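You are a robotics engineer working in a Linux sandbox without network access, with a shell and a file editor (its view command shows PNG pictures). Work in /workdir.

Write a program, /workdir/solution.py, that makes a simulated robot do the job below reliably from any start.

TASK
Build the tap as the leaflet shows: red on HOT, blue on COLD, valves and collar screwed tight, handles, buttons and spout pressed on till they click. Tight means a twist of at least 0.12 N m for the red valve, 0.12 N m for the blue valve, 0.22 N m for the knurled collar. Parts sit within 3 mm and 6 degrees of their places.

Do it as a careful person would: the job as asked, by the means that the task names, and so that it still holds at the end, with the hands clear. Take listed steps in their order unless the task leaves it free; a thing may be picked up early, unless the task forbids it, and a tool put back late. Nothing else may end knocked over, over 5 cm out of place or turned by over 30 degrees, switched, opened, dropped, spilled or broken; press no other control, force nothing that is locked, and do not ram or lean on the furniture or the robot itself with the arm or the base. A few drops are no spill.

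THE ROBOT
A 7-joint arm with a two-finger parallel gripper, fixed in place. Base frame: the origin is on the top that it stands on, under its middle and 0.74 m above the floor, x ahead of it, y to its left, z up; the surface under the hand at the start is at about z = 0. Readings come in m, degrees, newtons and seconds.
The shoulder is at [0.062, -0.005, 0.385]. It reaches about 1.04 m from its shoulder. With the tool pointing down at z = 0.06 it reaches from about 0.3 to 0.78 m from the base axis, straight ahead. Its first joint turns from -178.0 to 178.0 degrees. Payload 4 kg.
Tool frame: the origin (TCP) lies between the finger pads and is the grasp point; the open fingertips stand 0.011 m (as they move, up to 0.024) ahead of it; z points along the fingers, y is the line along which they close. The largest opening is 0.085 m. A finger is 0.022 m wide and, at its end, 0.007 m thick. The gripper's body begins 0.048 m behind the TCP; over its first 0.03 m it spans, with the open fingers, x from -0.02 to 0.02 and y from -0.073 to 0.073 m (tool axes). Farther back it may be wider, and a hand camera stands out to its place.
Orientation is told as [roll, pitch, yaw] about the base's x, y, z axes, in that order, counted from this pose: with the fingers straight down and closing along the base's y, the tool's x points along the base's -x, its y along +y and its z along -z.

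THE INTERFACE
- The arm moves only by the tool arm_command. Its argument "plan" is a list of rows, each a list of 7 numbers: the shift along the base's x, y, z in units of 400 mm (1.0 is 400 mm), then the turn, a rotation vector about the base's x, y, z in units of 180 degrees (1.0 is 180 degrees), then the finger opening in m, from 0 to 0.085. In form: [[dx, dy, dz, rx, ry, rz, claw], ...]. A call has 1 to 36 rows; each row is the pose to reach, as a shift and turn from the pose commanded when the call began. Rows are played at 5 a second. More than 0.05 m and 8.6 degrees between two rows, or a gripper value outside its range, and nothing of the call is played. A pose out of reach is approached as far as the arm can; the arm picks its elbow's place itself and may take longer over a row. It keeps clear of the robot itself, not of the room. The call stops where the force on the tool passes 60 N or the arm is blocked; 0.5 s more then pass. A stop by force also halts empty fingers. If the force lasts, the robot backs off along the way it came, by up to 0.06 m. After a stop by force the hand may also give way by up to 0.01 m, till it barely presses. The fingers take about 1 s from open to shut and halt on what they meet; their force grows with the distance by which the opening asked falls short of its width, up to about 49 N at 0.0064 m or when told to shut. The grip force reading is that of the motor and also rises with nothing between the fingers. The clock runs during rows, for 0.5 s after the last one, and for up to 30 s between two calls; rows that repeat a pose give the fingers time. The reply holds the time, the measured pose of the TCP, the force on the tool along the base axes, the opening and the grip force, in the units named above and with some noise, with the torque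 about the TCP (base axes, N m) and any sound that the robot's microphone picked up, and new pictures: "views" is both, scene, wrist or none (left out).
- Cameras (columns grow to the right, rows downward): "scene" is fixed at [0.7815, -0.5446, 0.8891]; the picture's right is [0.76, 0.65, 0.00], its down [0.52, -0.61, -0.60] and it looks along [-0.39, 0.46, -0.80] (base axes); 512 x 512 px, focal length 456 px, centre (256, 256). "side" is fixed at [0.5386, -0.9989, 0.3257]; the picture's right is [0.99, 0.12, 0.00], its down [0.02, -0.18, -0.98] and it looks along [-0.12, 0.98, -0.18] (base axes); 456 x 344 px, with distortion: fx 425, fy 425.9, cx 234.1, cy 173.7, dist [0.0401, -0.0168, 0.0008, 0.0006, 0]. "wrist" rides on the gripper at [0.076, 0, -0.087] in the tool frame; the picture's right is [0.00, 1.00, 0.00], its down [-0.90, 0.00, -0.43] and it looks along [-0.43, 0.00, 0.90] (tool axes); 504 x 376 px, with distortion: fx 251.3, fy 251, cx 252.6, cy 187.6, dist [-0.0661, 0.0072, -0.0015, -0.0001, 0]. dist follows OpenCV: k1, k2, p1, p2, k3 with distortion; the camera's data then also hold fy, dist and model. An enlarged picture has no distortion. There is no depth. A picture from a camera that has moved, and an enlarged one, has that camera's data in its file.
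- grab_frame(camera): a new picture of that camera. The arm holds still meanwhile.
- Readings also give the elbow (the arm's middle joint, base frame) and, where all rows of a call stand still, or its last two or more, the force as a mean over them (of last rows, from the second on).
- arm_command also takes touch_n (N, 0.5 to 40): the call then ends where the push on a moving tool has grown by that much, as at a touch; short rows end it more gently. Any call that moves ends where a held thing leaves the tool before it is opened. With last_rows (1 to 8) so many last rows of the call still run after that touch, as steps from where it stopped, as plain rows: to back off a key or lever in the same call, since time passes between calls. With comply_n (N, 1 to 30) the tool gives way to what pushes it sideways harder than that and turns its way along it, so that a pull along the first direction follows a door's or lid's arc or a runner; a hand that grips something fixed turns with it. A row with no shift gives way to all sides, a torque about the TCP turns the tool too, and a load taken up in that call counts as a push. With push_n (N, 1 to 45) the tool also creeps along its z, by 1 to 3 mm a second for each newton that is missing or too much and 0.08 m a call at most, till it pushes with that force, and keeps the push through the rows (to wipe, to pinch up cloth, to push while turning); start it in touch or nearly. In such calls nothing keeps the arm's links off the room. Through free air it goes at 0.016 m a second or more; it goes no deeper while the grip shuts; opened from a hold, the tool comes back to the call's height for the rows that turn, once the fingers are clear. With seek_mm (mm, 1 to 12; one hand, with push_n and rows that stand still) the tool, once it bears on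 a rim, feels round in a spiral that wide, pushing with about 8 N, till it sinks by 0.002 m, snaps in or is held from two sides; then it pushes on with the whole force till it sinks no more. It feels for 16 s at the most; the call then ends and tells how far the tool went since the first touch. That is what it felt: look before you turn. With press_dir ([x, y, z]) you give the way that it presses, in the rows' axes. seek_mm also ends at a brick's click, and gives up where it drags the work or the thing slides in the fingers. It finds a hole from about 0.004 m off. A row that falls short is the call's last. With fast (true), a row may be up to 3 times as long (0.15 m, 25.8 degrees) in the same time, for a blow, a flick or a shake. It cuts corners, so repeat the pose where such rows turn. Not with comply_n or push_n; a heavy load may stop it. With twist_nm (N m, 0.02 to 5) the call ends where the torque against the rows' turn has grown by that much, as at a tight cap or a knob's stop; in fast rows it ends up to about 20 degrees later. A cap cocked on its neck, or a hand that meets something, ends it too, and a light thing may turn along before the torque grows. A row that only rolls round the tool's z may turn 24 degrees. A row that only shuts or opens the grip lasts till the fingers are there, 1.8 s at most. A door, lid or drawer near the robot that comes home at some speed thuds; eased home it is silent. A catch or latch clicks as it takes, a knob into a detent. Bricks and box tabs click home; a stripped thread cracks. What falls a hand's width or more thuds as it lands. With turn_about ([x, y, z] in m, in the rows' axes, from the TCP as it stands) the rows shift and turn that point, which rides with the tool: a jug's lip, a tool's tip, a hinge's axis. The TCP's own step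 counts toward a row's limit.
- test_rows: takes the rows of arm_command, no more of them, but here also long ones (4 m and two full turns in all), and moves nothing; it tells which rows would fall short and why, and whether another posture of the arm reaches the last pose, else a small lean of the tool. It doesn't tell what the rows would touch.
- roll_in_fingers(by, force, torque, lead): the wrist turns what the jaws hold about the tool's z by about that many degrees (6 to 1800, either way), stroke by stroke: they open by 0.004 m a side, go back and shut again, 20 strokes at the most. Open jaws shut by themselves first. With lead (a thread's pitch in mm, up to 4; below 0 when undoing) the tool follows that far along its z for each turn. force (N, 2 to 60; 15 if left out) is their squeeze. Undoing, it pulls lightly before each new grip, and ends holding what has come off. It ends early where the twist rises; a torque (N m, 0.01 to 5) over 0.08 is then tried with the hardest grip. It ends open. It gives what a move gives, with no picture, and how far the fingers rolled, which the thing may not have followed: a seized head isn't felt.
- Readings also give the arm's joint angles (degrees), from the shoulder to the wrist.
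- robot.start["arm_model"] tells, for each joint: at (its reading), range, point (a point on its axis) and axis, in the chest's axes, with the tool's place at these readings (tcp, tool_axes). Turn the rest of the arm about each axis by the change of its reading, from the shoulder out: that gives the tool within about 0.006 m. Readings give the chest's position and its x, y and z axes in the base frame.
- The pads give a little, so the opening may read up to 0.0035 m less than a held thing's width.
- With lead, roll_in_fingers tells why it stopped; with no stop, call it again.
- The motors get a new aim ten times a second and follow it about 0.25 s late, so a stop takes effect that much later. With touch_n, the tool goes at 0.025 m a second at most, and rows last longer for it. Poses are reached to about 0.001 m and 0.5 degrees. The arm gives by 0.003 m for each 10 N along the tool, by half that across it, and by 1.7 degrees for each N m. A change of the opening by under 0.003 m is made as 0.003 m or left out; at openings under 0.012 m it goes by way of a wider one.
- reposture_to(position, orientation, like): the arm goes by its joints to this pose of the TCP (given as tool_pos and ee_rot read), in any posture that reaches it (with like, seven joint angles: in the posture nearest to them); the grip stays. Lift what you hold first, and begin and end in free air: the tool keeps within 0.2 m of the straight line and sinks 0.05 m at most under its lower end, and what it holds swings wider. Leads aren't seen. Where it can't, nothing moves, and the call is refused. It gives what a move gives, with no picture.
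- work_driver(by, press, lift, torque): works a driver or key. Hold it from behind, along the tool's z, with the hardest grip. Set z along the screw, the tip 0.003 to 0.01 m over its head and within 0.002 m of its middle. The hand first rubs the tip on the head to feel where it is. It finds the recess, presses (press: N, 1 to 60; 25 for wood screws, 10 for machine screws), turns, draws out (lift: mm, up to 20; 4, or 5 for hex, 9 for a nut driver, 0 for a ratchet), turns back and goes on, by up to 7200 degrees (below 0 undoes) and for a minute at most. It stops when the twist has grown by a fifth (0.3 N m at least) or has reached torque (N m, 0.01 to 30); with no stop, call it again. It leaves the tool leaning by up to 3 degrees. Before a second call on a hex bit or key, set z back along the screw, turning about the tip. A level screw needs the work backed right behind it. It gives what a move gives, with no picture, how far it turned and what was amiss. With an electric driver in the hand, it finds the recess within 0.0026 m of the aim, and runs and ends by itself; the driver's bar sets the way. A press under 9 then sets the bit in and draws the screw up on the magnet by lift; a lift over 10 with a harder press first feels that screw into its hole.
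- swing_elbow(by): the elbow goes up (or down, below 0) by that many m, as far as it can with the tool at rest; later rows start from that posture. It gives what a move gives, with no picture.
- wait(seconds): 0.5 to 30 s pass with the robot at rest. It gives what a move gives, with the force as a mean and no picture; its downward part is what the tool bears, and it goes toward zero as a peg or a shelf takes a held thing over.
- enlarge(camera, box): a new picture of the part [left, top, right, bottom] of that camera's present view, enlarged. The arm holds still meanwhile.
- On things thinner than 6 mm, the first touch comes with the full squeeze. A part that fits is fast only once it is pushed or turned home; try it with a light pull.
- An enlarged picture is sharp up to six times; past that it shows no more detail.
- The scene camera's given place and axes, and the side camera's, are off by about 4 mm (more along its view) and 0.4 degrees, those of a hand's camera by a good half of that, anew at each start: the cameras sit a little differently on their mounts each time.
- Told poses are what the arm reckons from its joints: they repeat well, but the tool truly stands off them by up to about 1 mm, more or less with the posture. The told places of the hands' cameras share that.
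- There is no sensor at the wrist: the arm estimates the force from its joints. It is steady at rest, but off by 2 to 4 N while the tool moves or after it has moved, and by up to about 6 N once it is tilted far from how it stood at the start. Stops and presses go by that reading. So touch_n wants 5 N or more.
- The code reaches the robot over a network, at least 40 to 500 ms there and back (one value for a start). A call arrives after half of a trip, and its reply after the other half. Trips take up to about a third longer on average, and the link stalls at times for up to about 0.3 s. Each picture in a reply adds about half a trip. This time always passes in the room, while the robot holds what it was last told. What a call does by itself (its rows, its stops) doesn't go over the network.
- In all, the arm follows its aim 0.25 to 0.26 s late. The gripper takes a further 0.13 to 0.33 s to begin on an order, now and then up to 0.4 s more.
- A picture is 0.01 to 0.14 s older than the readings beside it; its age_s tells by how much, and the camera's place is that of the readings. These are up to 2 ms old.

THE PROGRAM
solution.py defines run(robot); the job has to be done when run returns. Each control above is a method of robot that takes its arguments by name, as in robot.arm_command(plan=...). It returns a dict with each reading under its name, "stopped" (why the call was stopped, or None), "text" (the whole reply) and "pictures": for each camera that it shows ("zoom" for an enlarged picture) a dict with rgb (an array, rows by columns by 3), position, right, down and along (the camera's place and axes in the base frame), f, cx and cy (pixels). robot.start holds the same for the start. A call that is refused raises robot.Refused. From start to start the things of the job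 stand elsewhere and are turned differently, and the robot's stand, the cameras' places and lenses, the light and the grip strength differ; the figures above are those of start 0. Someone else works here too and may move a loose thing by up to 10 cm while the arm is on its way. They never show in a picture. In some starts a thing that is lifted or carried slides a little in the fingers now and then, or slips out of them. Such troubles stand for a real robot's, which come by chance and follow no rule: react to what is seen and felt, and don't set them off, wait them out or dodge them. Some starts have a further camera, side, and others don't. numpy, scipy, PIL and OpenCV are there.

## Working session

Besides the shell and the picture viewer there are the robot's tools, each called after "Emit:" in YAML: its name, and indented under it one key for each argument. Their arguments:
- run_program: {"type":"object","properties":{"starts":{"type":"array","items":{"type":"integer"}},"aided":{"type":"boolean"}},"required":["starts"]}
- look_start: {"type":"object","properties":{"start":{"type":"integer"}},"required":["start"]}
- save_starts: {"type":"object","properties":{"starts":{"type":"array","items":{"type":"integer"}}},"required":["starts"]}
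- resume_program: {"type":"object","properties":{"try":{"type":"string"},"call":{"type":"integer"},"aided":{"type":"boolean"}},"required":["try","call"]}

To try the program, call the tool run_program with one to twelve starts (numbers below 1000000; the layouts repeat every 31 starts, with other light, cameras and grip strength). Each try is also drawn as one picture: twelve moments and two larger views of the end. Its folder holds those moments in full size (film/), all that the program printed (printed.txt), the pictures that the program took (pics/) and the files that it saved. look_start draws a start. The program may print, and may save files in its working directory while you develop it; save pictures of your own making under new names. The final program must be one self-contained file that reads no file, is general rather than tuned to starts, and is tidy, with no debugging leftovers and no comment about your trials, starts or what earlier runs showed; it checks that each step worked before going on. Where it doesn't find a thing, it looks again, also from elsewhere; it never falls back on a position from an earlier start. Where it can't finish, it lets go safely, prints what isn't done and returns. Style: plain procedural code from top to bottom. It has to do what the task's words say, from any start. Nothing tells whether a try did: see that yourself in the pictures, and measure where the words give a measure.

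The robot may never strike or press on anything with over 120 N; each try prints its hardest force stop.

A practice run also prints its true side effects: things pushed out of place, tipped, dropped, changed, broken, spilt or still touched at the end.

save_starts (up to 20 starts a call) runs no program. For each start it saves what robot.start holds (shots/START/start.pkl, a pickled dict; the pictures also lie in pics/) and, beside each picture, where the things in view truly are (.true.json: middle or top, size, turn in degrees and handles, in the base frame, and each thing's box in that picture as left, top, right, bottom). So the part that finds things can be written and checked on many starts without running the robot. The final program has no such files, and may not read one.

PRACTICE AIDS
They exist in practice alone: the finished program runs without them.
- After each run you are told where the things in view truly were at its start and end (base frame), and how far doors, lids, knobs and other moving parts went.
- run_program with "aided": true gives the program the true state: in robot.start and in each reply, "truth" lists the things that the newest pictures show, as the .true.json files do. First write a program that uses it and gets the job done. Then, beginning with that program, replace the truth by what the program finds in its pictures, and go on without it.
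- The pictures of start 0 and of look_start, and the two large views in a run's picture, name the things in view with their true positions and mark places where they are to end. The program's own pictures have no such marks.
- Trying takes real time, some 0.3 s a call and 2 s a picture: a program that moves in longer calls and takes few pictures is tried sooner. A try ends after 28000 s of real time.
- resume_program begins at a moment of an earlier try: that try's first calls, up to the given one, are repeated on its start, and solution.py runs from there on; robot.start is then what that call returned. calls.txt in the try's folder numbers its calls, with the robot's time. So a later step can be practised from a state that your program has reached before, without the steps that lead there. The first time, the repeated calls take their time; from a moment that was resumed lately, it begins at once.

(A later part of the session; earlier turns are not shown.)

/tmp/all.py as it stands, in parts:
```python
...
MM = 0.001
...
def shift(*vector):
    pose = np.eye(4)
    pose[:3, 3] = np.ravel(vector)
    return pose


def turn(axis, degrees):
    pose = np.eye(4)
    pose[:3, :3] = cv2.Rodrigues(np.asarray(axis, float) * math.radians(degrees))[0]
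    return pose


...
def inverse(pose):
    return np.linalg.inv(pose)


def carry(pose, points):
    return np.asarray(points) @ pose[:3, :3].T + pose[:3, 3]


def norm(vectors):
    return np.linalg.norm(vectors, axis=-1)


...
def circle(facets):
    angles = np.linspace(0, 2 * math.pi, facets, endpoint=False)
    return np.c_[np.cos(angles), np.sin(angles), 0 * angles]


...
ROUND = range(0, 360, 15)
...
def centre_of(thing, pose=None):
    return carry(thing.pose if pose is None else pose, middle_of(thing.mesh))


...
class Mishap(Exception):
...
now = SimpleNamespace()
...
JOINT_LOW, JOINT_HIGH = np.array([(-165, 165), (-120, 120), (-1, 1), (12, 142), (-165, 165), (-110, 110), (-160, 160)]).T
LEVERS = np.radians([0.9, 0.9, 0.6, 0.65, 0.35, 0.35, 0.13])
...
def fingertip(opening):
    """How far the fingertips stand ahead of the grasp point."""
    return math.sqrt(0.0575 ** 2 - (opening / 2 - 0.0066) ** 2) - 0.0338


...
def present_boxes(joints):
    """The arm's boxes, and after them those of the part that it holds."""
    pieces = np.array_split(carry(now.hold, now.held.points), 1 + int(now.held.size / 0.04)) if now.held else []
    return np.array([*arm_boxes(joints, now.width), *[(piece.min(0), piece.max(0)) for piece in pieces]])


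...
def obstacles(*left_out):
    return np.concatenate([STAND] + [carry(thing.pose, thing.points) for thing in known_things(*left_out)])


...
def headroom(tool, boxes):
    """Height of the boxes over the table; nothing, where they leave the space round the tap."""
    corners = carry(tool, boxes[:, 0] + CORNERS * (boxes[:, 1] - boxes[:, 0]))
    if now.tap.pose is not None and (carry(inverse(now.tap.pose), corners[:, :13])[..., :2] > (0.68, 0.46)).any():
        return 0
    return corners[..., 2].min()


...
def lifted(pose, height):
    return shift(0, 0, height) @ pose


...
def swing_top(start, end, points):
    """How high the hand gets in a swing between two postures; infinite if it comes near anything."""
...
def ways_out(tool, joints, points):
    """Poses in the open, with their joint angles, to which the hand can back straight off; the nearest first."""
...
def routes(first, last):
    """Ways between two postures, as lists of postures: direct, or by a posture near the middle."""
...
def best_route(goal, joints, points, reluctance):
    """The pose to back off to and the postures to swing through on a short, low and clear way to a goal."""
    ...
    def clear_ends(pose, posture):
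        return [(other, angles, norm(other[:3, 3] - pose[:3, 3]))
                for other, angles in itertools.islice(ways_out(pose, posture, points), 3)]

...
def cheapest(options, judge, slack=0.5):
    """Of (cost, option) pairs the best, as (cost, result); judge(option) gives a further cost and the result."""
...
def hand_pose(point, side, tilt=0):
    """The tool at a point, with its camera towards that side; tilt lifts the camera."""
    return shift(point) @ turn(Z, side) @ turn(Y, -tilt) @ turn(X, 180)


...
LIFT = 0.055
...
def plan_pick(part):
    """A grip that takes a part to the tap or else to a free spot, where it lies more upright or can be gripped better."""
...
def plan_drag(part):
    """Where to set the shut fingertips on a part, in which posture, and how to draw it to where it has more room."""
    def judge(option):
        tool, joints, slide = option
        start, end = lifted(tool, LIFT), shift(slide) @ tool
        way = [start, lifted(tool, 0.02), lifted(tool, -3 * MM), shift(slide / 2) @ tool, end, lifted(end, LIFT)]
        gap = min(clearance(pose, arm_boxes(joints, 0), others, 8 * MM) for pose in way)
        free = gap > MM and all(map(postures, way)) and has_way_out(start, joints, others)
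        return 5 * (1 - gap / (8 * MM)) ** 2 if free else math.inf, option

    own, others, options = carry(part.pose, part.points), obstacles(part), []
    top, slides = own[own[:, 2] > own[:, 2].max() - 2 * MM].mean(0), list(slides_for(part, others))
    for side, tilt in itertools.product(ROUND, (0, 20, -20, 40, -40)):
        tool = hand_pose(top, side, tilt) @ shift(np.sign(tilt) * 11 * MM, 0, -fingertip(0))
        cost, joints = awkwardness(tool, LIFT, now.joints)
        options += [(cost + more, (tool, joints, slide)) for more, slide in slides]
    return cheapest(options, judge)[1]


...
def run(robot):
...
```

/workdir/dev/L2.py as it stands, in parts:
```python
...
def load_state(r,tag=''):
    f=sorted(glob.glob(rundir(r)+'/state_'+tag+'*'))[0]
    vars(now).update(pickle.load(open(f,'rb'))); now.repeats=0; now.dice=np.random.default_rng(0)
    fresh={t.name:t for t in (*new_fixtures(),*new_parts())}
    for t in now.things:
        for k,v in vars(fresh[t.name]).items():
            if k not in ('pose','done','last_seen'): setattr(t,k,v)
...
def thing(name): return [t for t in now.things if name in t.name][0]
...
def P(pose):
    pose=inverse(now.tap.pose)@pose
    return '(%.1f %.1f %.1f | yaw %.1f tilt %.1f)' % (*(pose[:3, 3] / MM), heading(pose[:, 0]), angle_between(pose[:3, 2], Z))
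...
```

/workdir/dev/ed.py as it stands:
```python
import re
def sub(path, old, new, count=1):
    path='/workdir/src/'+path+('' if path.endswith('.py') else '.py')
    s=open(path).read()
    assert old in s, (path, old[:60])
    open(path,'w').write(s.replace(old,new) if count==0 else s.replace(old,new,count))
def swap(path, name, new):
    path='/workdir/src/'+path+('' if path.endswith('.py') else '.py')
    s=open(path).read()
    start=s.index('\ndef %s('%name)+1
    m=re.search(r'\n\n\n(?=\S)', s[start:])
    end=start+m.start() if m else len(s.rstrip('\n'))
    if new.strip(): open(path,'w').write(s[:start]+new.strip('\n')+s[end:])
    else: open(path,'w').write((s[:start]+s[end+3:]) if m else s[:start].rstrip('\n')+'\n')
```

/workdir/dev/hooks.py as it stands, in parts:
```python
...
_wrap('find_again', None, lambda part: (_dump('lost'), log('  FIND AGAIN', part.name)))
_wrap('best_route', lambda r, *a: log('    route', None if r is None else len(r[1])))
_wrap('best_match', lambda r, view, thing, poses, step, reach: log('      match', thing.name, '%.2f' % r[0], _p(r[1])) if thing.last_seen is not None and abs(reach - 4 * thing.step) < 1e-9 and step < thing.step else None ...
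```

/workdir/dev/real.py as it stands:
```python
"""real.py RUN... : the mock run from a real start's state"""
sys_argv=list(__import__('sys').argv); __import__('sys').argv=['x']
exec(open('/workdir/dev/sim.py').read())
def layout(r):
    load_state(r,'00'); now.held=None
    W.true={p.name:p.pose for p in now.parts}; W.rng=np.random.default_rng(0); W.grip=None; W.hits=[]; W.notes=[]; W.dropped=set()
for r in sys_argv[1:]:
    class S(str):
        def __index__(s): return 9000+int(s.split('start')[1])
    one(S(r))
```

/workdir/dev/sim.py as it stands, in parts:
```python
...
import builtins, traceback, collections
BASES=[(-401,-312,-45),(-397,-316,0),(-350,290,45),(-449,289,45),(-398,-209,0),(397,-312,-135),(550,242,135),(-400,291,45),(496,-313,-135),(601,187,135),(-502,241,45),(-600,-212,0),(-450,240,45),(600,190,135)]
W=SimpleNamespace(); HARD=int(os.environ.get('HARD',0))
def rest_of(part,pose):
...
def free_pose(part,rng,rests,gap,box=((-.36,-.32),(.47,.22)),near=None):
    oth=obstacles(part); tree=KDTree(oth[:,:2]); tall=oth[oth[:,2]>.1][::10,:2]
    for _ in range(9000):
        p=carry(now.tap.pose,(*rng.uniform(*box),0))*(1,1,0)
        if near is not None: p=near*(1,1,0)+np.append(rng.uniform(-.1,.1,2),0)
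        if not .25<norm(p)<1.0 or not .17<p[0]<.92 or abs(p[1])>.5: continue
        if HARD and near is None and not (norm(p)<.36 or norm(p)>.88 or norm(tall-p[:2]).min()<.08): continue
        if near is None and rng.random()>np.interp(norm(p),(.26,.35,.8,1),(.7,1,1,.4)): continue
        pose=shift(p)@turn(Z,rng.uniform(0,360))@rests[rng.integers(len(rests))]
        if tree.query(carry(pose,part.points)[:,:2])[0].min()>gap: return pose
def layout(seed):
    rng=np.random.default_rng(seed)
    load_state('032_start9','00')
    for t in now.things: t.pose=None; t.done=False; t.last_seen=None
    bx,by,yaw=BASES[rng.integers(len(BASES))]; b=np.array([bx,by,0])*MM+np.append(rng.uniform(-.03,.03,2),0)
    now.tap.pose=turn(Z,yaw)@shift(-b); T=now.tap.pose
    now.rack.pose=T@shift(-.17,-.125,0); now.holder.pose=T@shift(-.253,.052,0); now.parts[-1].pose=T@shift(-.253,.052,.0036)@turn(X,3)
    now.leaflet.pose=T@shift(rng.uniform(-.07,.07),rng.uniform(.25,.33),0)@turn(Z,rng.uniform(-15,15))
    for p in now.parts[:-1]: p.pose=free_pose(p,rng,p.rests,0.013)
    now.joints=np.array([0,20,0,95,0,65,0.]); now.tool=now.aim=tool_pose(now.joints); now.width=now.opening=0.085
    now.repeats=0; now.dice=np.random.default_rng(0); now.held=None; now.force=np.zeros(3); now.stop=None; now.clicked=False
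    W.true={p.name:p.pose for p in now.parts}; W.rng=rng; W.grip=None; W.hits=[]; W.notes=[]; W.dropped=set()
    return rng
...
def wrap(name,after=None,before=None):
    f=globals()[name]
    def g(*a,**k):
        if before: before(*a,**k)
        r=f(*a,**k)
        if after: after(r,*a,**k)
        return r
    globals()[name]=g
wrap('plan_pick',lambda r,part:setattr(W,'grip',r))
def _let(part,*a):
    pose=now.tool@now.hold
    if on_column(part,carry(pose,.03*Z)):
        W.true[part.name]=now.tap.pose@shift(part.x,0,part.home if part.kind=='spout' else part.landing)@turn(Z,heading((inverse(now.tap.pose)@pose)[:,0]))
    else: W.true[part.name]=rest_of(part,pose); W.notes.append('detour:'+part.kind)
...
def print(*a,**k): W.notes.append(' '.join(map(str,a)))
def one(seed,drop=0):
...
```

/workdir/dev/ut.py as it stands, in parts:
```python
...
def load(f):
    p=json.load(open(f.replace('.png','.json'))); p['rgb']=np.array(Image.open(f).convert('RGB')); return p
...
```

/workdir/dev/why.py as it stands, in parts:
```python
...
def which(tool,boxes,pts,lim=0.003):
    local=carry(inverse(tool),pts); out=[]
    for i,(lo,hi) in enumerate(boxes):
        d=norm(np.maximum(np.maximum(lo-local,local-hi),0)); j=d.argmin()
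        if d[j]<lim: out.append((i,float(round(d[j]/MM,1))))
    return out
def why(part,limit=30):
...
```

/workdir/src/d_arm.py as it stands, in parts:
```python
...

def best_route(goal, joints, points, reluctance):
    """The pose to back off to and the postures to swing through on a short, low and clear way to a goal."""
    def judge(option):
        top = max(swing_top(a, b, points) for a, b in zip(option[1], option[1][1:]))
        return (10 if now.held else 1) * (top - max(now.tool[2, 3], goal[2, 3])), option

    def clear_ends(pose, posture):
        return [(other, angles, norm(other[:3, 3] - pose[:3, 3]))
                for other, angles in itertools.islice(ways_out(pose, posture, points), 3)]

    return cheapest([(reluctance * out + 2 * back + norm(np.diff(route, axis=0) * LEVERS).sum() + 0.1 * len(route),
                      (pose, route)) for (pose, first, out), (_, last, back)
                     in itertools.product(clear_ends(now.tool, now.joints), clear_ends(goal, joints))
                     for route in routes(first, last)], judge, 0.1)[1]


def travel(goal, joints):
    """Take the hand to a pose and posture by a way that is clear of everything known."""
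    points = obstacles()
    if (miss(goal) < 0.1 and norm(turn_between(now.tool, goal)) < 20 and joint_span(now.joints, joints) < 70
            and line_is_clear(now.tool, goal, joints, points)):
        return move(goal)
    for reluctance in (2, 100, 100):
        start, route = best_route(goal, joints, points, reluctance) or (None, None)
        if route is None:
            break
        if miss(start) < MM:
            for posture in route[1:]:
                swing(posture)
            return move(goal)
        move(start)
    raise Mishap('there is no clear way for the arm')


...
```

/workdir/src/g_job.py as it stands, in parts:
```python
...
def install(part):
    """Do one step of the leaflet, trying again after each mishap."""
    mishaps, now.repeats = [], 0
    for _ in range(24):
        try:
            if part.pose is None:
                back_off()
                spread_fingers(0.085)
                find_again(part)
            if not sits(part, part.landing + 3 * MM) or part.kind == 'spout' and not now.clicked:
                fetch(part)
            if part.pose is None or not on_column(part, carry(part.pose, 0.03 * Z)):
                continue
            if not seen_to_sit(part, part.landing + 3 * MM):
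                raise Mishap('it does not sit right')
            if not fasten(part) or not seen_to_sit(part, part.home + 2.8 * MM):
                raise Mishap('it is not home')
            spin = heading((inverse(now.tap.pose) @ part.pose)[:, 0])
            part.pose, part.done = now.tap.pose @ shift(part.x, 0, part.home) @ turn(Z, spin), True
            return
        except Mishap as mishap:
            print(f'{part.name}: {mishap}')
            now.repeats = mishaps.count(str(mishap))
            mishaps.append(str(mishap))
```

```bash
cd /workdir; sleep 20; cut -c1-400 /tmp/s0.txt; rm -f /tmp/fails/*; cat > /tmp/prof.py <<'EOF'
import sys; sys.argv=['x']
exec(open('/workdir/dev/sim.py').read())
import cProfile,pstats
load_state('032_start11','00'); part=thing('red valve')
cProfile.run('g=plan_pick(part)','/tmp/prof'); pstats.Stats('/tmp/prof').sort_stats('cumtime').print_stats(25)
builtins.print(g.width,g.joints,len(part.detour))
EOF
OMP_NUM_THREADS=1 python /tmp/prof.py | cut -c1-150
```

```text
032_start10 FAIL 97s 256c {'detour:valve': 1, 'shroud on COLD: there is no clear way for the arm': 24, 'slow:shroud:60': 1, 'FAILED 9010_3 shroud on COLD r=0.30': 1} 
Fri Jan  1 19:20:34 2027    /tmp/prof

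         5327245 function calls (5326093 primitive calls) in 18.031 seconds

   Ordered by: cumulative time
   List reduced from 151 to 25 due to restriction <25>

   ncalls  tottime  percall  cumtime  percall filename:lineno(function)
        1    0.000    0.000   18.031   18.031 {built-in method builtins.exec}
        1    0.000    0.000   18.031   18.031 <string>:1(<module>)
        1    0.000    0.000   18.031   18.031 <string>:78(g)
        1    0.001    0.001   18.030   18.030 /tmp/all.py:1330(plan_pick)
       15    0.009    0.001   17.677    1.178 /tmp/all.py:1278(choose_grip)
       13    0.007    0.001   16.943    1.303 /tmp/all.py:1297(grip_for_seat)
  1159/15    0.032    0.000   15.542    1.036 /tmp/all.py:898(cheapest)
     1700    0.358    0.000   15.523    0.009 /tmp/all.py:1280(judge)
     2672    0.313    0.000   12.667    0.005 /tmp/all.py:1232(finger_room)
    15498    8.600    0.001    9.917    0.001 /tmp/all.py:690(clearance)
     1144    0.106    0.000    5.558    0.005 /tmp/all.py:1261(choose_put)
     1259    0.143    0.000    4.426    0.004 /tmp/all.py:1263(judge)
     1572    0.015    0.000    4.271    0.003 /tmp/all.py:821(has_way_out)
     3144    0.015    0.000    4.251    0.001 /tmp/all.py:806(ways_out)
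     1572    0.005    0.000    4.248    0.003 {built-in method builtins.any}
     1572    0.107    0.000    4.236    0.003 /tmp/all.py:795(swing_top)
     8977    0.128    0.000    2.285    0.000 /tmp/all.py:911(awkwardness)
   106944    0.355    0.000    1.574    0.000 /tmp/all.py:29(turn)
    18363    0.349    0.000    1.447    0.000 /tmp/all.py:662(arm_boxes)
   348283    1.445    0.000    1.445    0.000 {method 'reduce' of 'numpy.ufunc' objects}
    17954    0.455    0.000    1.344    0.000 /tmp/all.py:640(postures)
    47000    0.066    0.000    0.952    0.000 /tmp/all.py:39(inverse)
   106944    0.878    0.000    0.878    0.000 {Rodrigues}
     8647    0.194    0.000    0.768    0.000 /tmp/all.py:701(headroom)


0.0078 [  41.9537   42.2147    0.      141.4008 -114.4192  -13.1506  -14.2279] 12
```

```bash
cd /workdir; pkill -f dev/real.py; export OMP_NUM_THREADS=1 OPENBLAS_NUM_THREADS=1
(HARD=1 nohup python dev/sim.py 100 130 > /tmp/h0.txt 2>&1 &) ; timeout 500 python dev/real.py 032_start10 2>&1 | cut -c1-400; (HARD=1 nohup python dev/sim.py 130 160 > /tmp/h1.txt 2>&1 &); sleep 420; cut -c1-500 /tmp/h0.txt /tmp/h1.txt
```

```text
032_start10 ok   133s 276c {'detour:valve': 1, 'shroud on COLD: there is no clear way for the arm': 12, 'slow:shroud:98': 1} 
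100 ok   63s 285c {'detour:valve': 1} 
101 ok   69s 307c {'detour:valve': 2} 
130 ok   68s 294c {'detour:valve': 1} 
131 FAIL 190s 397c {'detour:handle': 1, 'blue handle on COLD: there is no room to grip it': 24, 'slow:handle:154': 1, 'FAILED 131_5 blue handle on COLD r=0.93': 1} 
132 ok   75s 301c {'detour:valve': 2} 
133 ok   34s 276c {'detour:valve': 1} 
```

```bash
cd /workdir; cut -c1-500 /tmp/h0.txt /tmp/h1.txt; ps aux | grep sim.py | head; cat > dev/p9.py <<'EOF'
import sys; sys.argv=['x']
exec(open('/workdir/dev/why.py').read())
def show(goal,j):
    pts=obstacles()
    for nm,pose,j in (('start',now.tool,now.joints),('goal',goal,j)):
        print(nm,np.round(j),'top',swing_top(j,j,pts),'head',headroom(pose,present_boxes(j)),which(pose,present_boxes(j),pts,0.02))
        for p,a in ways_out(pose,j,pts): print('   out',np.round(p[:3,3]-pose[:3,3],2),np.round(a),swing_top(a,a,pts),which(p,present_boxes(a),pts,0.02))
load_state('032_start10','03'); part=thing('shroud on COLD'); g=plan_pick(part); now.width=g.opening
show(lifted(part.pose@inverse(g.hold),LIFT),g.joints)
print(best_route(lifted(part.pose@inverse(g.hold),LIFT),g.joints,obstacles(),2))
why(part,40)
EOF
OMP_NUM_THREADS=1 python dev/p9.py | cut -c1-200
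```

```text
100 ok   63s 285c {'detour:valve': 1} 
101 ok   69s 307c {'detour:valve': 2} 
102 FAIL 472s 413c {'detour:valve': 2, 'drag:handle': 1, 'collar: there is no room to grip it': 24, 'slow:collar:415': 1, 'FAILED 102_9 collar r=0.95': 1} 
103 ok   45s 288c {'detour:valve': 1} 
104 ok   43s 284c {'detour:valve': 1} 
105 ok   64s 308c {'detour:valve': 2} 
106 ok   63s 304c {'detour:valve': 1, 'drag:button': 1} HITS {'fetch/pick_up/spread_fingers/set_fingers/stand_still': 1}
107 ok   59s 316c {'detour:valve': 2, 'detour:handle': 1} 
130 ok   68s 294c {'detour:valve': 1} 
131 FAIL 190s 397c {'detour:handle': 1, 'blue handle on COLD: there is no room to grip it': 24, 'slow:handle:154': 1, 'FAILED 131_5 blue handle on COLD r=0.93': 1} 
132 ok   75s 301c {'detour:valve': 2} 
133 ok   34s 276c {'detour:valve': 1} 
agent     7618  0.0  0.0   4320  2664 ?        S    19:38   0:00 grep sim.py
start [-30.  63.   6.  50.  -6.  67.  80.] top 0.13900875888568864 head 0.11843654561464342 []
   out [0. 0. 0.] [-30.  63.   6.  50.  -6.  67.  80.] 0.13900875888568864 []
   out [0.   0.   0.04] [-32.  61.   0.  48.  -0.  71.  77.] 0.1786999999999998 []
   out [0.   0.   0.08] [-32.  59.   0.  45.  -0.  76.  77.] 0.21870000000000028 []
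   out [0.   0.   0.14] [-32.  57.   0.  38.  -0.  85.  77.] 0.2787000000000001 []
   out [0.  0.  0.2] [-32.  57.   0.  27.  -0.  96.  77.] 0.3387000000000002 []
goal [-94.  49.   0. 142. -96.  29.  22.] top inf head 0.06004285336367776 [(6, 16.5), (7, 13.1), (8, 13.9)]
   out [-0.04  0.    0.01] [-103.   47.    0.  141.  -81.   28.   15.] 0.09464366078552566 []
None
== shroud on COLD (297.6 211.2 1.1 | yaw -141.1 tilt 0.6) [ 0.198 -0.231  0.01 ]
   near leaflet 58
  x0.0 w37 1/-0.0 awk 10.2 head 3.0 [(9, 0.0)] own [] (inf, None)
  x1.4 w37 1/-0.0 awk 2.9 head 6.1 [(9, 0.0)] own [] (inf, None)
  x1.0 w37 1/-0.0 awk 16.9 head 3.0 [(9, 0.0)] own [] (inf, None)
  x1.0 w37 1/-0.0 awk 3.2 head 3.0 [(2, 1.9), (9, 0.0)] own [] (inf, None)
  x0.0 w37 15/0.3 awk 1.8 head 3.0 [(2, 0.0), (3, 0.0), (8, 0.0), (9, 0.0), (12, 0.0)] own [] (inf, None)
  x1.4 w37 15/0.3 awk 1.8 head 6.1 [(2, 0.0), (3, 0.0), (8, 0.0), (9, 0.0), (12, 0.0)] own [] (inf, None)
  x1.0 w37 15/0.3 awk 1.8 head 3.0 [(2, 0.0), (3, 0.0), (8, 0.0), (9, 0.0), (12, 0.0)] own [] (inf, None)
  x1.0 w37 15/0.3 awk 1.7 head 3.0 [(2, 0.0), (3, 0.0), (8, 0.0), (9, 0.0), (12, 0.0)] own [] (inf, None)
  x0.0 w37 30/0.5 awk 2.3 head 3.0 [(2, 0.0), (3, 0.0), (8, 0.0), (9, 0.0), (12, 0.0)] own [] (inf, None)
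  x1.4 w37 30/0.5 awk 2.3 head 6.1 [(2, 0.0), (3, 0.0), (8, 0.0), (9, 0.0), (12, 0.0)] own [] (inf, None)
  x1.0 w37 30/0.5 awk 2.3 head 3.0 [(2, 0.0), (3, 0.0), (8, 0.0), (9, 0.0), (12, 0.0)] own [] (inf, None)
  x1.0 w37 30/0.5 awk 2.3 head 3.0 [(2, 0.0), (3, 0.0), (8, 0.0), (9, 0.0), (12, 0.0)] own [] (inf, None)
  x0.0 w37 45/0.7 awk 3.3 head 0.0 [(2, 0.0), (3, 0.0), (8, 0.0), (9, 0.0), (10, 0.0), (11, 0.0), (12, 0.0)] own [] (inf, None)
  x1.4 w37 45/0.7 awk 3.3 head 0.0 [(2, 0.0), (3, 0.0), (8, 0.0), (9, 0.0), (10, 0.0), (11, 0.0), (12, 0.0)] own [] (inf, None)
  x1.0 w37 45/0.7 awk 3.3 head 0.0 [(2, 0.0), (3, 0.0), (8, 0.0), (9, 0.0), (10, 0.0), (11, 0.0), (12, 0.0)] own [] (inf, None)
  x1.0 w37 45/0.7 awk 3.3 head 0.0 [(2, 0.0), (3, 0.0), (8, 0.0), (9, 0.0), (10, 0.0), (11, 0.0), (12, 0.0)] own [] (inf, None)
  x0.0 w37 60/0.9 awk 4.7 head 0.0 [(2, 0.0), (3, 0.0), (8, 0.0), (9, 0.2), (10, 0.0), (11, 0.0), (13, 1.7)] own [] (inf, None)
  x1.4 w37 60/0.9 awk 4.7 head 0.0 [(2, 0.0), (3, 0.0), (8, 0.0), (9, 0.0), (10, 0.0), (11, 0.0), (13, 2.8)] own [] (inf, None)
  x1.0 w37 60/0.9 awk 4.7 head 0.0 [(2, 0.0), (3, 0.0), (8, 0.0), (9, 0.0), (10, 0.0), (11, 0.0), (13, 0.1)] own [] (inf, None)
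  x1.0 w37 60/0.9 awk 4.7 head 0.0 [(2, 0.0), (3, 0.0), (8, 0.0), (9, 2.7), (10, 0.0), (11, 0.0)] own [] (inf, None)
  x0.0 w37 0/0.0 awk 14.2 head 3.0 [(9, 0.0)] own [] (inf, None)
  x1.4 w37 0/0.0 awk 4.5 head 6.1 [(9, 0.0)] own [] (inf, None)
  x1.0 w37 0/0.0 awk 18.6 head 3.0 [(9, 0.0)] own [] (inf, None)
  x0.0 w37 0/-0.0 awk 3.0 head 3.1 [(9, 0.0)] own [] (inf, None)
  x1.4 w37 0/-0.0 awk 3.2 head 6.3 [(9, 0.0)] own [] (inf, None)
  x1.0 w37 0/-0.0 awk 3.0 head 3.1 [(9, 0.0)] own [] (inf, None)
  x1.0 w37 0/-0.0 awk 3.2 head 3.1 [(9, 0.0)] own [] (inf, None)
  x0.0 w37 0/0.0 awk 2.9 head 3.2 [(9, 0.0)] own [] (inf, None)
  x1.4 w37 0/0.0 awk 2.9 head 6.4 [(9, 0.0)] own [] (inf, None)
  x1.0 w37 0/0.0 awk 2.9 head 3.2 [(9, 0.0)] own [] (inf, None)
  x1.0 w37 0/0.0 awk 2.9 head 3.2 [(9, 0.0)] own [] (inf, None)
  x0.0 w37 15/0.3 awk 1.7 head 3.2 [(8, 0.0), (9, 0.0)] own [] (inf, None)
  x1.4 w37 15/0.3 awk 1.7 head 6.4 [(8, 0.0), (9, 0.0)] own [] (inf, None)
  x1.0 w37 15/0.3 awk 1.7 head 3.2 [(8, 0.0), (9, 0.0)] own [] (inf, None)
  x1.0 w37 15/0.3 awk 1.7 head 3.2 [(8, 0.0), (9, 0.0)] own [] (inf, None)
  x0.0 w37 30/0.5 awk 2.1 head 3.2 [(8, 0.0), (9, 0.0)] own [] (inf, None)
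  x1.4 w37 30/0.5 awk 2.1 head 6.4 [(8, 0.0), (9, 0.0)] own [] (inf, None)
  x1.0 w37 30/0.5 awk 2.1 head 3.2 [(8, 0.0), (9, 0.0)] own [] (inf, None)
  x1.0 w37 30/0.5 awk 2.1 head 3.2 [(8, 0.0), (9, 0.0)] own [] (inf, None)
  x0.0 w37 45/0.7 awk 3.1 head 3.2 [(8, 0.0), (9, 0.0)] own [] (inf, None)
reachable 41
```

```bash
cd /workdir; pkill -f dev/sim.py; OMP_NUM_THREADS=1 python dev/why.py 131_5 102_9 | cut -c1-170 | awk 'NR<=22 || /==|near|reach/ || (NR>40 && NR<52)'
```

```text
== blue handle on COLD (-321.4 -56.1 0.0 | yaw -16.8 tilt 0.0) [ 0.833 -0.408  0.011]
   near rack 91
   near holder 94
   near spout 82
  x0.0 w58 45/0.7 awk 2.2 head 5.0 [(8, 0.0), (9, 0.0)] own [] (inf, None)
  x1.4 w58 45/0.7 awk 2.2 head 9.1 [(8, 0.0), (9, 0.0)] own [] (inf, None)
  x1.0 w58 45/0.7 awk 2.2 head 5.0 [(8, 0.0), (9, 0.0)] own [] (inf, None)
  x1.0 w58 45/0.7 awk 2.3 head 5.0 [(8, 0.0), (9, 0.0), (10, 1.9)] own [] (inf, None)
  x0.0 w58 60/0.9 awk 4.0 head 5.0 [(8, 0.0), (9, 0.0), (10, 0.0)] own [] (inf, None)
  x1.0 w58 60/0.9 awk 4.0 head 5.0 [(8, 0.0), (9, 0.0), (10, 0.0)] own [] (inf, None)
  x1.0 w58 60/0.9 awk 4.0 head 5.0 [(8, 0.0), (9, 0.0), (10, 0.0)] own [] (inf, None)
  x0.0 w58 45/-0.7 awk 2.9 head 5.0 [(8, 0.0), (9, 0.0), (10, 0.0)] own [] (inf, None)
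  x1.4 w58 45/-0.7 awk 2.9 head 9.1 [(8, 0.0), (9, 0.0), (10, 0.0)] own [] (inf, None)
  x1.0 w58 45/-0.7 awk 2.9 head 5.0 [(8, 0.0), (9, 0.0), (10, 0.0)] own [] (inf, None)
  x1.0 w58 45/-0.7 awk 2.9 head 5.0 [(8, 0.0), (9, 0.0), (10, 0.0)] own [] (inf, None)
  x0.0 w12 45/0.7 awk 2.2 head 6.0 [(8, 0.0), (9, 0.0), (11, 0.0)] own [] (inf, None)
  x1.4 w12 45/0.7 awk 2.2 head 9.6 [(8, 0.0), (9, 0.0), (11, 1.3)] own [] (inf, None)
  x1.0 w12 45/0.7 awk 2.2 head 6.0 [(8, 0.0), (9, 0.0), (11, 0.0)] own [] (inf, None)
  x1.0 w12 45/0.7 awk 2.2 head 6.0 [(8, 0.0), (9, 0.0), (11, 0.1)] own [(0, 0.0), (4, 0.0)] (inf, None)
  x0.0 w12 60/0.9 awk 3.9 head 6.0 [(8, 0.0), (9, 0.0), (10, 0.0)] own [(0, 0.0), (2, 0.0), (4, 0.0), (6, 0.0)] (inf, None)
  x1.0 w12 60/0.9 awk 3.9 head 6.0 [(8, 0.0), (9, 0.0), (10, 0.0)] own [(0, 0.0), (2, 0.0), (4, 0.0), (6, 0.0)] (inf, None)
  x1.0 w12 60/0.9 awk 3.9 head 6.0 [(8, 0.0), (9, 0.0), (10, 0.0)] own [(0, 0.0), (4, 0.0)] (inf, None)
reachable 31
== collar (-352.4 -4.5 0.0 | yaw 65.0 tilt 0.0) [ 0.83  -0.454  0.012]
   near holder 71
  x0.0 w43 45/0.7 awk 2.9 head 9.5 [(8, 0.0), (9, 0.0)] own [] (inf, None)
  x1.4 w43 45/0.7 awk 2.9 head 12.9 [(8, 0.0), (9, 0.0)] own [] (inf, None)
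  x1.0 w43 45/0.7 awk 2.9 head 9.5 [(8, 0.0), (9, 0.0)] own [] (inf, None)
  x1.0 w43 45/0.7 awk 2.9 head 9.5 [(8, 0.0), (9, 0.0), (11, 2.1)] own [] (inf, None)
  x0.0 w43 60/0.9 awk 3.9 head 9.5 [(8, 0.0), (9, 0.0), (10, 0.0), (11, 0.0), (12, 0.0)] own [] (inf, None)
  x1.4 w43 60/0.9 awk 3.9 head 12.9 [(8, 0.0), (9, 0.0), (10, 0.0), (11, 0.0), (12, 0.0)] own [] (inf, None)
  x1.0 w43 60/0.9 awk 3.9 head 9.5 [(8, 0.0), (9, 0.0), (10, 0.0), (11, 0.0), (12, 0.0)] own [] (inf, None)
  x1.0 w43 60/0.9 awk 3.9 head 9.5 [(3, 1.3), (8, 0.0), (9, 0.0), (10, 0.0), (11, 0.0), (12, 0.0)] own [] (inf, None)
  x0.0 w43 45/0.7 awk 3.2 head 9.5 [(8, 0.0), (9, 0.0)] own [] (inf, None)
  x1.4 w43 45/0.7 awk 3.2 head 12.9 [(8, 0.0), (9, 0.0)] own [] (inf, None)
  x1.0 w43 45/0.7 awk 3.1 head 9.5 [(8, 0.0), (9, 0.0)] own [] (inf, None)
reachable 31
```

```bash
cd /workdir; cat > dev/lay2.py <<'EOF'
exec(open('/workdir/dev/L2.py').read())
A=np.full((600,1300,3),255,np.uint8)
def dot(p,c,off,r=3): cv2.circle(A,(int(off[0]+p[0]*550),int(off[1]-p[1]*550)),r,c,-1)
for s in range(16):
    things=[]
    for f in sorted(glob.glob('/workdir/shots/%d/pics/*.true.json'%s)):
        for t in json.load(open(f))['things']:
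            if not any(u['name']==t['name'] and norm(np.array(u['centre'])-t['centre'])<0.005 for u in things): things.append(t)
    sp=[t for t in things if 'swan' in t['name']][0]
    T=shift(*sp['centre'][:2],0)@turn(Z,sp['yaw'])@shift(.253,0,0); I=inverse(T)
    far=norm(sp['centre'][:2])>.6
    print(s,len(things),np.round(T[:2,3],3),sp['yaw'],np.round(I[:2,3]/MM))
    for t in things:
        if 'leaflet' in t['name']: continue
        c=(0,160,0) if t is sp else (220,0,0) if far else (0,0,220)
        dot(t['centre'],c,(30,300)); dot(carry(I,t['centre']),c,(950,300))
    dot(I[:3,3],(0,0,0),(950,300),5)
for r in (.3,.8,.9): cv2.circle(A,(30,300),int(r*550),(150,150,150))
cv2.rectangle(A,(950-77,300-27),(950+77,300+27),(0,0,0))
Image.fromarray(A).save('/tmp/a.png')
EOF
python dev/lay2.py
```

```text
0 12 [ 0.502 -0.068] -45.0 [-403. -307.]
1 11 [0.403 0.307] 0.0 [-403. -307.]
2 12 [0.457 0.042] 45.0 [-353.  293.]
3 11 [0.528 0.113] 45.0 [-453.  293.]
4 12 [0.403 0.207] 0.0 [-403. -207.]
5 12 [0.498 0.064] -135.0 [ 398. -307.]
6 12 [ 0.559 -0.215] 135.0 [547. 243.]
7 12 [0.492 0.078] 45.0 [-403.  293.]
8 11 [0.568 0.134] -135.0 [ 497. -307.]
9 12 [ 0.502 -0.068] -45.0 [-403. -307.]
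10 11 [ 0.559 -0.286] 135.0 [598. 193.]
11 11 [0.528 0.184] 45.0 [-503.  243.]
12 11 [0.603 0.207] 0.0 [-603. -207.]
13 11 [ 0.559 -0.285] 135.0 [597. 194.]
14 11 [0.492 0.149] 45.0 [-453.  243.]
15 11 [0.492 0.219] 45.0 [-503.  193.]
```

View /tmp/a.png

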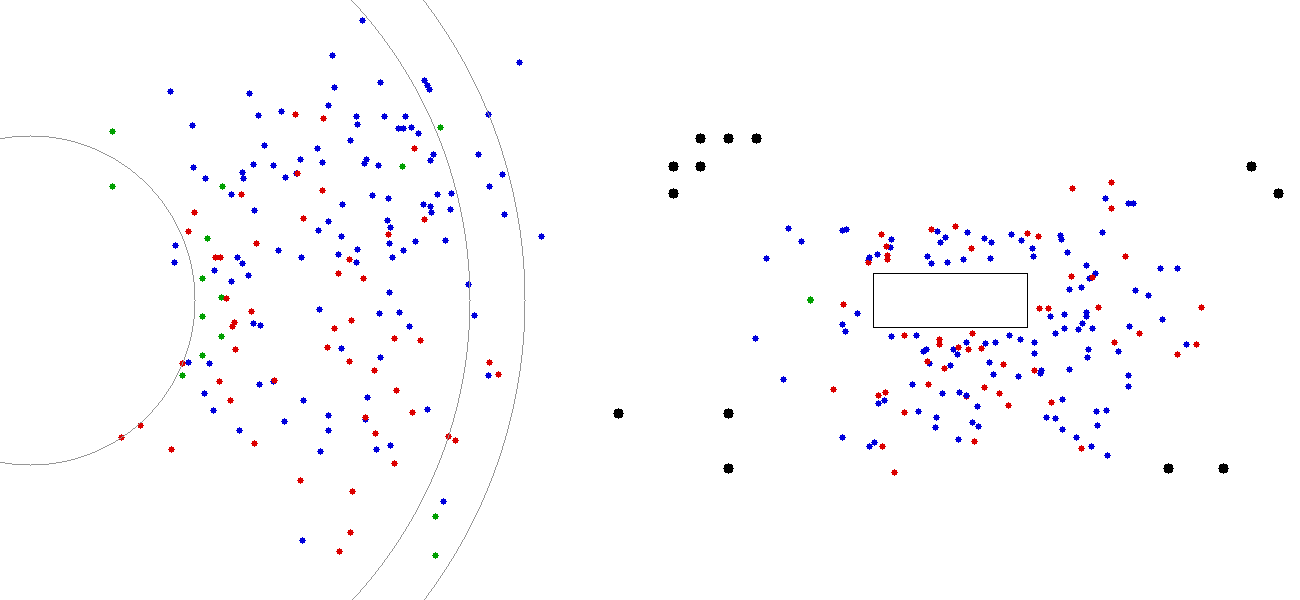

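```bash
cd /workdir; cat > /tmp/e2.py <<'EOF'
exec(open('/workdir/dev/ed.py').read())
sub('d_arm','''def best_route(goal''','''def winding_route(first, last, points):
    """A way between two postures, found by growing trees of clear swings from both till they meet."""
    def nearest(tree, joints):
        return min(tree, key=lambda branch: norm((branch[-1] - joints) * LEVERS))

    low = np.maximum(np.minimum(first, last) - (25, 50, 0, 40, 70, 50, 40), JOINT_LOW)
    high = np.minimum(np.maximum(first, last) + (25, 10, 0, 20, 70, 50, 40), JOINT_HIGH)
    trees = [[first]], [[last]]
    for side in (0, 1) * 400:
        aim = now.dice.uniform(low, high) * (1, 1, 0, 1, 1, 1, 1)
        branch = nearest(trees[side], aim)
        tip = branch[-1] + (aim - branch[-1]) * now.dice.uniform(0.05, 0.6)
        if swing_top(branch[-1], tip, points) < math.inf:
            trees[side].append(branch + [tip])
            other = nearest(trees[1 - side], tip)
            if swing_top(tip, other[-1], points) < math.inf:
                return straightened(other + [tip] + branch[::-1] if side else branch + [tip] + other[::-1], points)
    return None


def straightened(route, points):
    for index in range(len(route) - 1, 0, -1):
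        if index == 1 or swing_top(route[0], route[index], points) < math.inf:
            return [route[0], *straightened(route[index:], points)]
    return route


def best_route(goal''')
sub('d_arm','''    return cheapest([(reluctance * out + 2 * back + norm(np.diff(route, axis=0) * LEVERS).sum() + 0.1 * len(route),
                      (pose, route)) for (pose, first, out), (_, last, back)
                     in itertools.product(clear_ends(now.tool, now.joints), clear_ends(goal, joints))
                     for route in routes(first, last)], judge, 0.1)[1]
''','''    pairs = list(itertools.product(clear_ends(now.tool, now.joints), clear_ends(goal, joints)))
    best = cheapest([(reluctance * out + 2 * back + norm(np.diff(route, axis=0) * LEVERS).sum() + 0.1 * len(route),
                      (pose, route)) for (pose, first, out), (_, last, back) in pairs
                     for route in routes(first, last)], judge, 0.1)[1]
    if best or not pairs:
        return best or (None, None)
    (pose, first, _), (_, last, _) = pairs[0]
    return pose, winding_route(first, last, points)
''')
sub('d_arm','''best_route(goal, joints, points, reluctance) or (None, None)''','''best_route(goal, joints, points, reluctance)''')
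sub('g_job','''    for _ in range(24):
        try:
''','''    for _ in range(24):
        if now.repeats > 7:
            break
        try:
''')
EOF
python /tmp/e2.py; sed -i "s/None if r is None else len(r\[1\])/None if r[1] is None else len(r[1])/" dev/hooks.py
python - <<'EOF'
s=open('/workdir/dev/sim.py').read()
s=s.replace("        if HARD and","        if near is None and norm(p)>.87 and carry(inverse(now.tap.pose),p)[0]<-.2: continue\n        if HARD and")
s=s.replace("def _let(","wrap('winding_route',lambda r,*a:W.notes.append('rrt:%s'%(r and len(r))))\ndef _let(")
open('/workdir/dev/sim.py','w').write(s)
EOF
rm -f /tmp/fails/*; export OMP_NUM_THREADS=1 OPENBLAS_NUM_THREADS=1
(HARD=1 nohup python dev/sim.py 100 130 > /tmp/h0.txt 2>&1 &) ; timeout 500 python dev/real.py 032_start10 2>&1 | cut -c1-400; (HARD=1 nohup python dev/sim.py 130 160 > /tmp/h1.txt 2>&1 &); sleep 480; cut -c1-500 /tmp/h0.txt /tmp/h1.txt
```

```text
032_start10 ok   76s 281c {'detour:valve': 1, 'rrt:5': 2, 'slow:shroud:41': 1} 
100 ok   62s 285c {'detour:valve': 1} 
101 ok   70s 307c {'detour:valve': 2} 
102 ok   61s 305c {'detour:valve': 2} 
103 ok   46s 288c {'detour:valve': 1} 
104 FAIL 155s 312c {'detour:valve': 1, 'blue button on COLD: there is no room to grip it': 9, 'slow:button:104': 1, 'FAILED 104_7 blue button on COLD r=0.84': 1} 
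105 ok   64s 308c {'detour:valve': 2} 
106 ok   60s 304c {'detour:valve': 1, 'drag:button': 1} HITS {'fetch/pick_up/spread_fingers/set_fingers/stand_still': 1}
130 ok   72s 294c {'detour:valve': 1} 
131 ok   34s 260c {} 
132 ok   73s 301c {'detour:valve': 2} 
133 ok   36s 276c {'detour:valve': 1} 
```

```bash
cd /workdir; pkill -f dev/sim.py; export OMP_NUM_THREADS=1 OPENBLAS_NUM_THREADS=1; cat > /tmp/hang.py <<'EOF'
import sys,faulthandler; a=int(sys.argv[1]); sys.argv=['x']
exec(open('/workdir/dev/sim.py').read())
def print(*a,**k): builtins.print(*a,flush=True)
wrap('install',None,lambda p: builtins.print(p.name,np.round(centre_of(p),2),P(p.pose),flush=True))
faulthandler.dump_traceback_later(100,exit=True)
one(a)
EOF
(HARD=1 python /tmp/hang.py 134 > /tmp/x1.txt 2>&1 &); python dev/why.py 104_7 | cut -c1-170 | head -24; HARD=1 python /tmp/hang.py 107 2>&1 | cut -c1-150; cut -c1-150 /tmp/x1.txt
```

```text
== blue button on COLD (-213.7 -5.5 0.0 | yaw 87.6 tilt 0.0) [ 0.708 -0.46   0.008]
   near tap 53
   near rack 100
   near holder 35
   near liner 49
   near spout 60
  x0.0 w19 15/0.3 awk 1.5 head 5.5 [(10, 0.0)] own [] (inf, None)
  x1.4 w19 15/0.3 awk 1.5 head 7.5 [(10, 0.0)] own [] (inf, None)
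  x1.0 w19 15/0.3 awk 1.5 head 5.5 [(10, 0.0)] own [] (inf, None)
  x1.0 w19 15/0.3 awk 1.5 head 5.5 [(10, 0.0)] own [] (inf, None)
  x0.0 w19 30/0.5 awk 2.2 head 5.5 [(9, 0.0), (10, 0.0)] own [] (inf, None)
  x1.4 w19 30/0.5 awk 2.2 head 7.5 [(9, 0.0), (10, 0.0)] own [] (inf, None)
  x1.0 w19 30/0.5 awk 2.2 head 5.5 [(9, 0.0), (10, 0.0)] own [] (inf, None)
  x1.0 w19 30/0.5 awk 2.2 head 5.5 [(9, 0.0), (10, 0.0)] own [] (inf, None)
  x0.0 w19 45/0.7 awk 2.9 head 5.5 [(6, 2.9), (9, 0.0)] own [] (inf, None)
  x1.4 w19 45/0.7 awk 3.0 head 7.5 [(9, 0.0)] own [] (inf, None)
  x1.0 w19 45/0.7 awk 3.0 head 5.5 [(6, 1.1), (9, 0.0)] own [] (inf, None)
  x1.0 w19 45/0.7 awk 2.9 head 5.5 [(9, 0.0)] own [] (inf, None)
  x0.0 w19 60/0.9 awk 4.3 head 5.5 [(6, 2.4), (8, 0.0), (9, 0.0), (11, 0.0), (12, 0.0)] own [] (inf, None)
  x1.4 w19 60/0.9 awk 4.3 head 7.5 [(6, 2.9), (8, 0.0), (9, 0.0), (11, 0.0), (12, 0.0)] own [] (inf, None)
  x1.0 w19 60/0.9 awk 4.3 head 5.5 [(6, 0.2), (8, 0.9), (9, 0.0), (11, 0.0), (12, 0.0)] own [] (inf, None)
  x1.0 w19 60/0.9 awk 4.3 head 5.5 [(8, 0.0), (9, 0.0), (10, 1.0), (11, 0.0), (12, 0.0)] own [] (inf, None)
  x0.0 w19 15/0.3 awk 1.3 head 5.5 [(9, 2.8), (10, 0.0)] own [] (inf, None)
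  x1.4 w19 15/0.3 awk 1.3 head 7.5 [(9, 2.5), (10, 0.0)] own [] (inf, None)
red valve on HOT [0.18 0.44 0.01] (-198.2 136.8 12.0 | yaw -55.4 tilt 90.0)
blue valve on COLD [0.77 0.47 0.01] (383.2 129.7 12.0 | yaw -165.1 tilt 90.0)
shroud on HOT [0.33 0.13 0.01] (-70.5 -187.3 0.0 | yaw -178.8 tilt 0.0)
shroud on COLD [0.23 0.27 0.01] (-172.8 -42.0 0.0 | yaw -127.8 tilt 0.0)
red handle on HOT [0.68 0.49 0.01] (282.4 176.4 0.0 | yaw 56.8 tilt 0.0)
blue handle on COLD [0.84 0.41 0.01] (444.9 91.9 0.0 | yaw 57.2 tilt 0.0)
red button on HOT [0.29 0.13 0.01] (-112.8 -188.9 0.0 | yaw 70.8 tilt 0.0)
blue button on COLD [0.25 0.05 0.01] (-146.6 -267.7 0.0 | yaw -162.5 tilt 0.0)
liner [0.34 0.03 0.02] (-53.5 -289.3 0.0 | yaw -37.5 tilt 0.0)
collar [0.83 0.47 0.01] (431.5 156.3 0.0 | yaw -69.4 tilt 0.0)
spout [0.15 0.31 0.08] (-253.0 52.0 3.6 | yaw 0.0 tilt 3.0)
107 ok   61s 316c {'detour:valve': 2, 'detour:handle': 1} 
red valve on HOT [ 0.43 -0.    0.01] (-192.2 -84.7 12.0 | yaw -160.0 tilt 90.0)
blue valve on COLD [ 0.31 -0.04  0.01] (-331.4 20.8 12.0 | yaw 38.9 tilt 90.0)
shroud on HOT [0.24 0.18 0.01] (-202.5 202.1 0.0 | yaw 107.9 tilt 0.0)
```

```bash
cd /workdir; sleep 30; cut -c1-150 /tmp/x1.txt
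```

```text
red valve on HOT [ 0.43 -0.    0.01] (-192.2 -84.7 12.0 | yaw -160.0 tilt 90.0)
blue valve on COLD [ 0.31 -0.04  0.01] (-331.4 20.8 12.0 | yaw 38.9 tilt 90.0)
shroud on HOT [0.24 0.18 0.01] (-202.5 202.1 0.0 | yaw 107.9 tilt 0.0)
shroud on HOT: there is no room to grip it
shroud on HOT: there is no room to grip it
Timeout (0:01:40)!
Thread 0x00007fdbb68b9780 (most recent call first):
  File "/tmp/all.py", line 696 in clearance
  File "/tmp/all.py", line 1313 in judge
  File "/tmp/all.py", line 935 in cheapest
  File "/tmp/all.py", line 1325 in choose_grip
  File "/tmp/all.py", line 1334 in can_grip
  File "/tmp/all.py", line 1391 in slides_for
  File "/tmp/all.py", line 1405 in plan_drag
  File "/tmp/all.py", line 1447 in drag_clear
  File "/tmp/all.py", line 1464 in pick_up
  File "/tmp/all.py", line 1701 in fetch
  File "/tmp/all.py", line 1718 in install
  File "<string>", line 81 in g
  File "<string>", line 113 in one
  File "/tmp/hang.py", line 6 in <module>
```

```bash
cd /workdir; cat >> dev/lay2.py <<'EOF'
EOF
python - <<'EOF'
s=open('/workdir/dev/lay2.py').read()
s=s.replace("for s in range(16):","E=[]\nfor s in range(16):").replace("        dot(t['centre'],c,(30,300));","        if t is not sp: E.append(carry(I,t['centre'])[:2]+(0,0))\n        dot(t['centre'],c,(30,300));")
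s+="\nnp.save('/workdir/dev/places.npy',np.array(E))\n"
open('/workdir/dev/lay2.py','w').write(s)
s=open('/workdir/dev/sim.py').read()
s=s.replace("p=carry(now.tap.pose,(*rng.uniform(*box),0))*(1,1,0)","p=carry(now.tap.pose,(*(PLACES[rng.integers(len(PLACES))]+rng.normal(0,.03,2)),0))*(1,1,0)")
s=s.replace("W=SimpleNamespace();","PLACES=np.load('/workdir/dev/places.npy'); W=SimpleNamespace();")
s=s.replace("not .17<p[0]<.92 or abs(p[1])>.5","not .17<p[0]<.95")
s=s.replace("(-600,-212,0),(-450,240,45),(600,190,135)]","(-603,-207,0),(-453,243,45),(-503,193,45),(-401,-312,-45),(597,194,135)]")
s=s.replace("np.append(rng.uniform(-.03,.03,2),0)\n    now.tap","np.append(rng.uniform(-.02,.02,2),0)\n    now.tap")
open('/workdir/dev/sim.py','w').write(s)
exec(open('/workdir/dev/ed.py').read())
sub('f_plan','''    for side, tilt in itertools.product(ROUND, (0, 20, -20, 40, -40)):
        tool = hand_pose(top, side, tilt) @ shift(np.sign(tilt) * 11 * MM, 0, -fingertip(0))
''','''    for side, tilt, spin in itertools.product(ROUND, (0, 20, 40), (0, 90, 180, 270)):
        tool = hand_pose(top, side, tilt) @ turn(Z, spin)
        tool = tool @ shift(*np.sign(tool[2, :2].round(2)) * (11 * MM, 7 * MM), -fingertip(0))
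''')
EOF
python dev/lay2.py >/dev/null; export OMP_NUM_THREADS=1 OPENBLAS_NUM_THREADS=1; python - <<'EOF'
exec(open('/workdir/dev/L2.py').read())
for tilt in (20,-20):
    t=hand_pose(np.zeros(3),0,tilt); print(tilt,np.sign(t[2,:2].round(2)))
EOF
timeout 300 python dev/sim.py again 104_7;  rm -f /tmp/fails/*
(HARD=1 nohup python dev/sim.py 200 240 > /tmp/h0.txt 2>&1 &) ; (HARD=1 nohup python dev/sim.py 240 280 > /tmp/h1.txt 2>&1 &); sleep 400; cut -c1-500 /tmp/h0.txt /tmp/h1.txt
```

```text
20 [1. 0.]
-20 [-1.  0.]
104_7 blue button on COLD ok 13s {'drag:button': 1} 
200 ok   56s 306c {'detour:valve': 2} 
201 ok   33s 287c {'drag:handle': 1, 'detour:handle': 1} 
202 ok   66s 299c {'detour:valve': 2} 
203 ok   41s 265c {'detour:valve': 1} 
204 FAIL 86s 321c {'detour:valve': 1, 'red handle on HOT: there is no room to grip it': 9, 'FAILED 204_4 red handle on HOT r=0.99': 1, 'drag:button': 1} 
205 ok   55s 273c {'detour:valve': 1} 
240 ok   62s 296c {'detour:valve': 1, 'drag:shroud': 1} 
241 ok   43s 287c {'detour:valve': 1} 
242 ok   59s 306c {'detour:valve': 2} 
243 ok   61s 302c {'detour:valve': 2, 'drag:valve': 1} 
244 ok   58s 302c {'detour:valve': 1, 'drag:button': 1} 
245 ok   48s 278c {'detour:valve': 1} 
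246 ok   56s 309c {'detour:valve': 1, 'detour:button': 1} 
```

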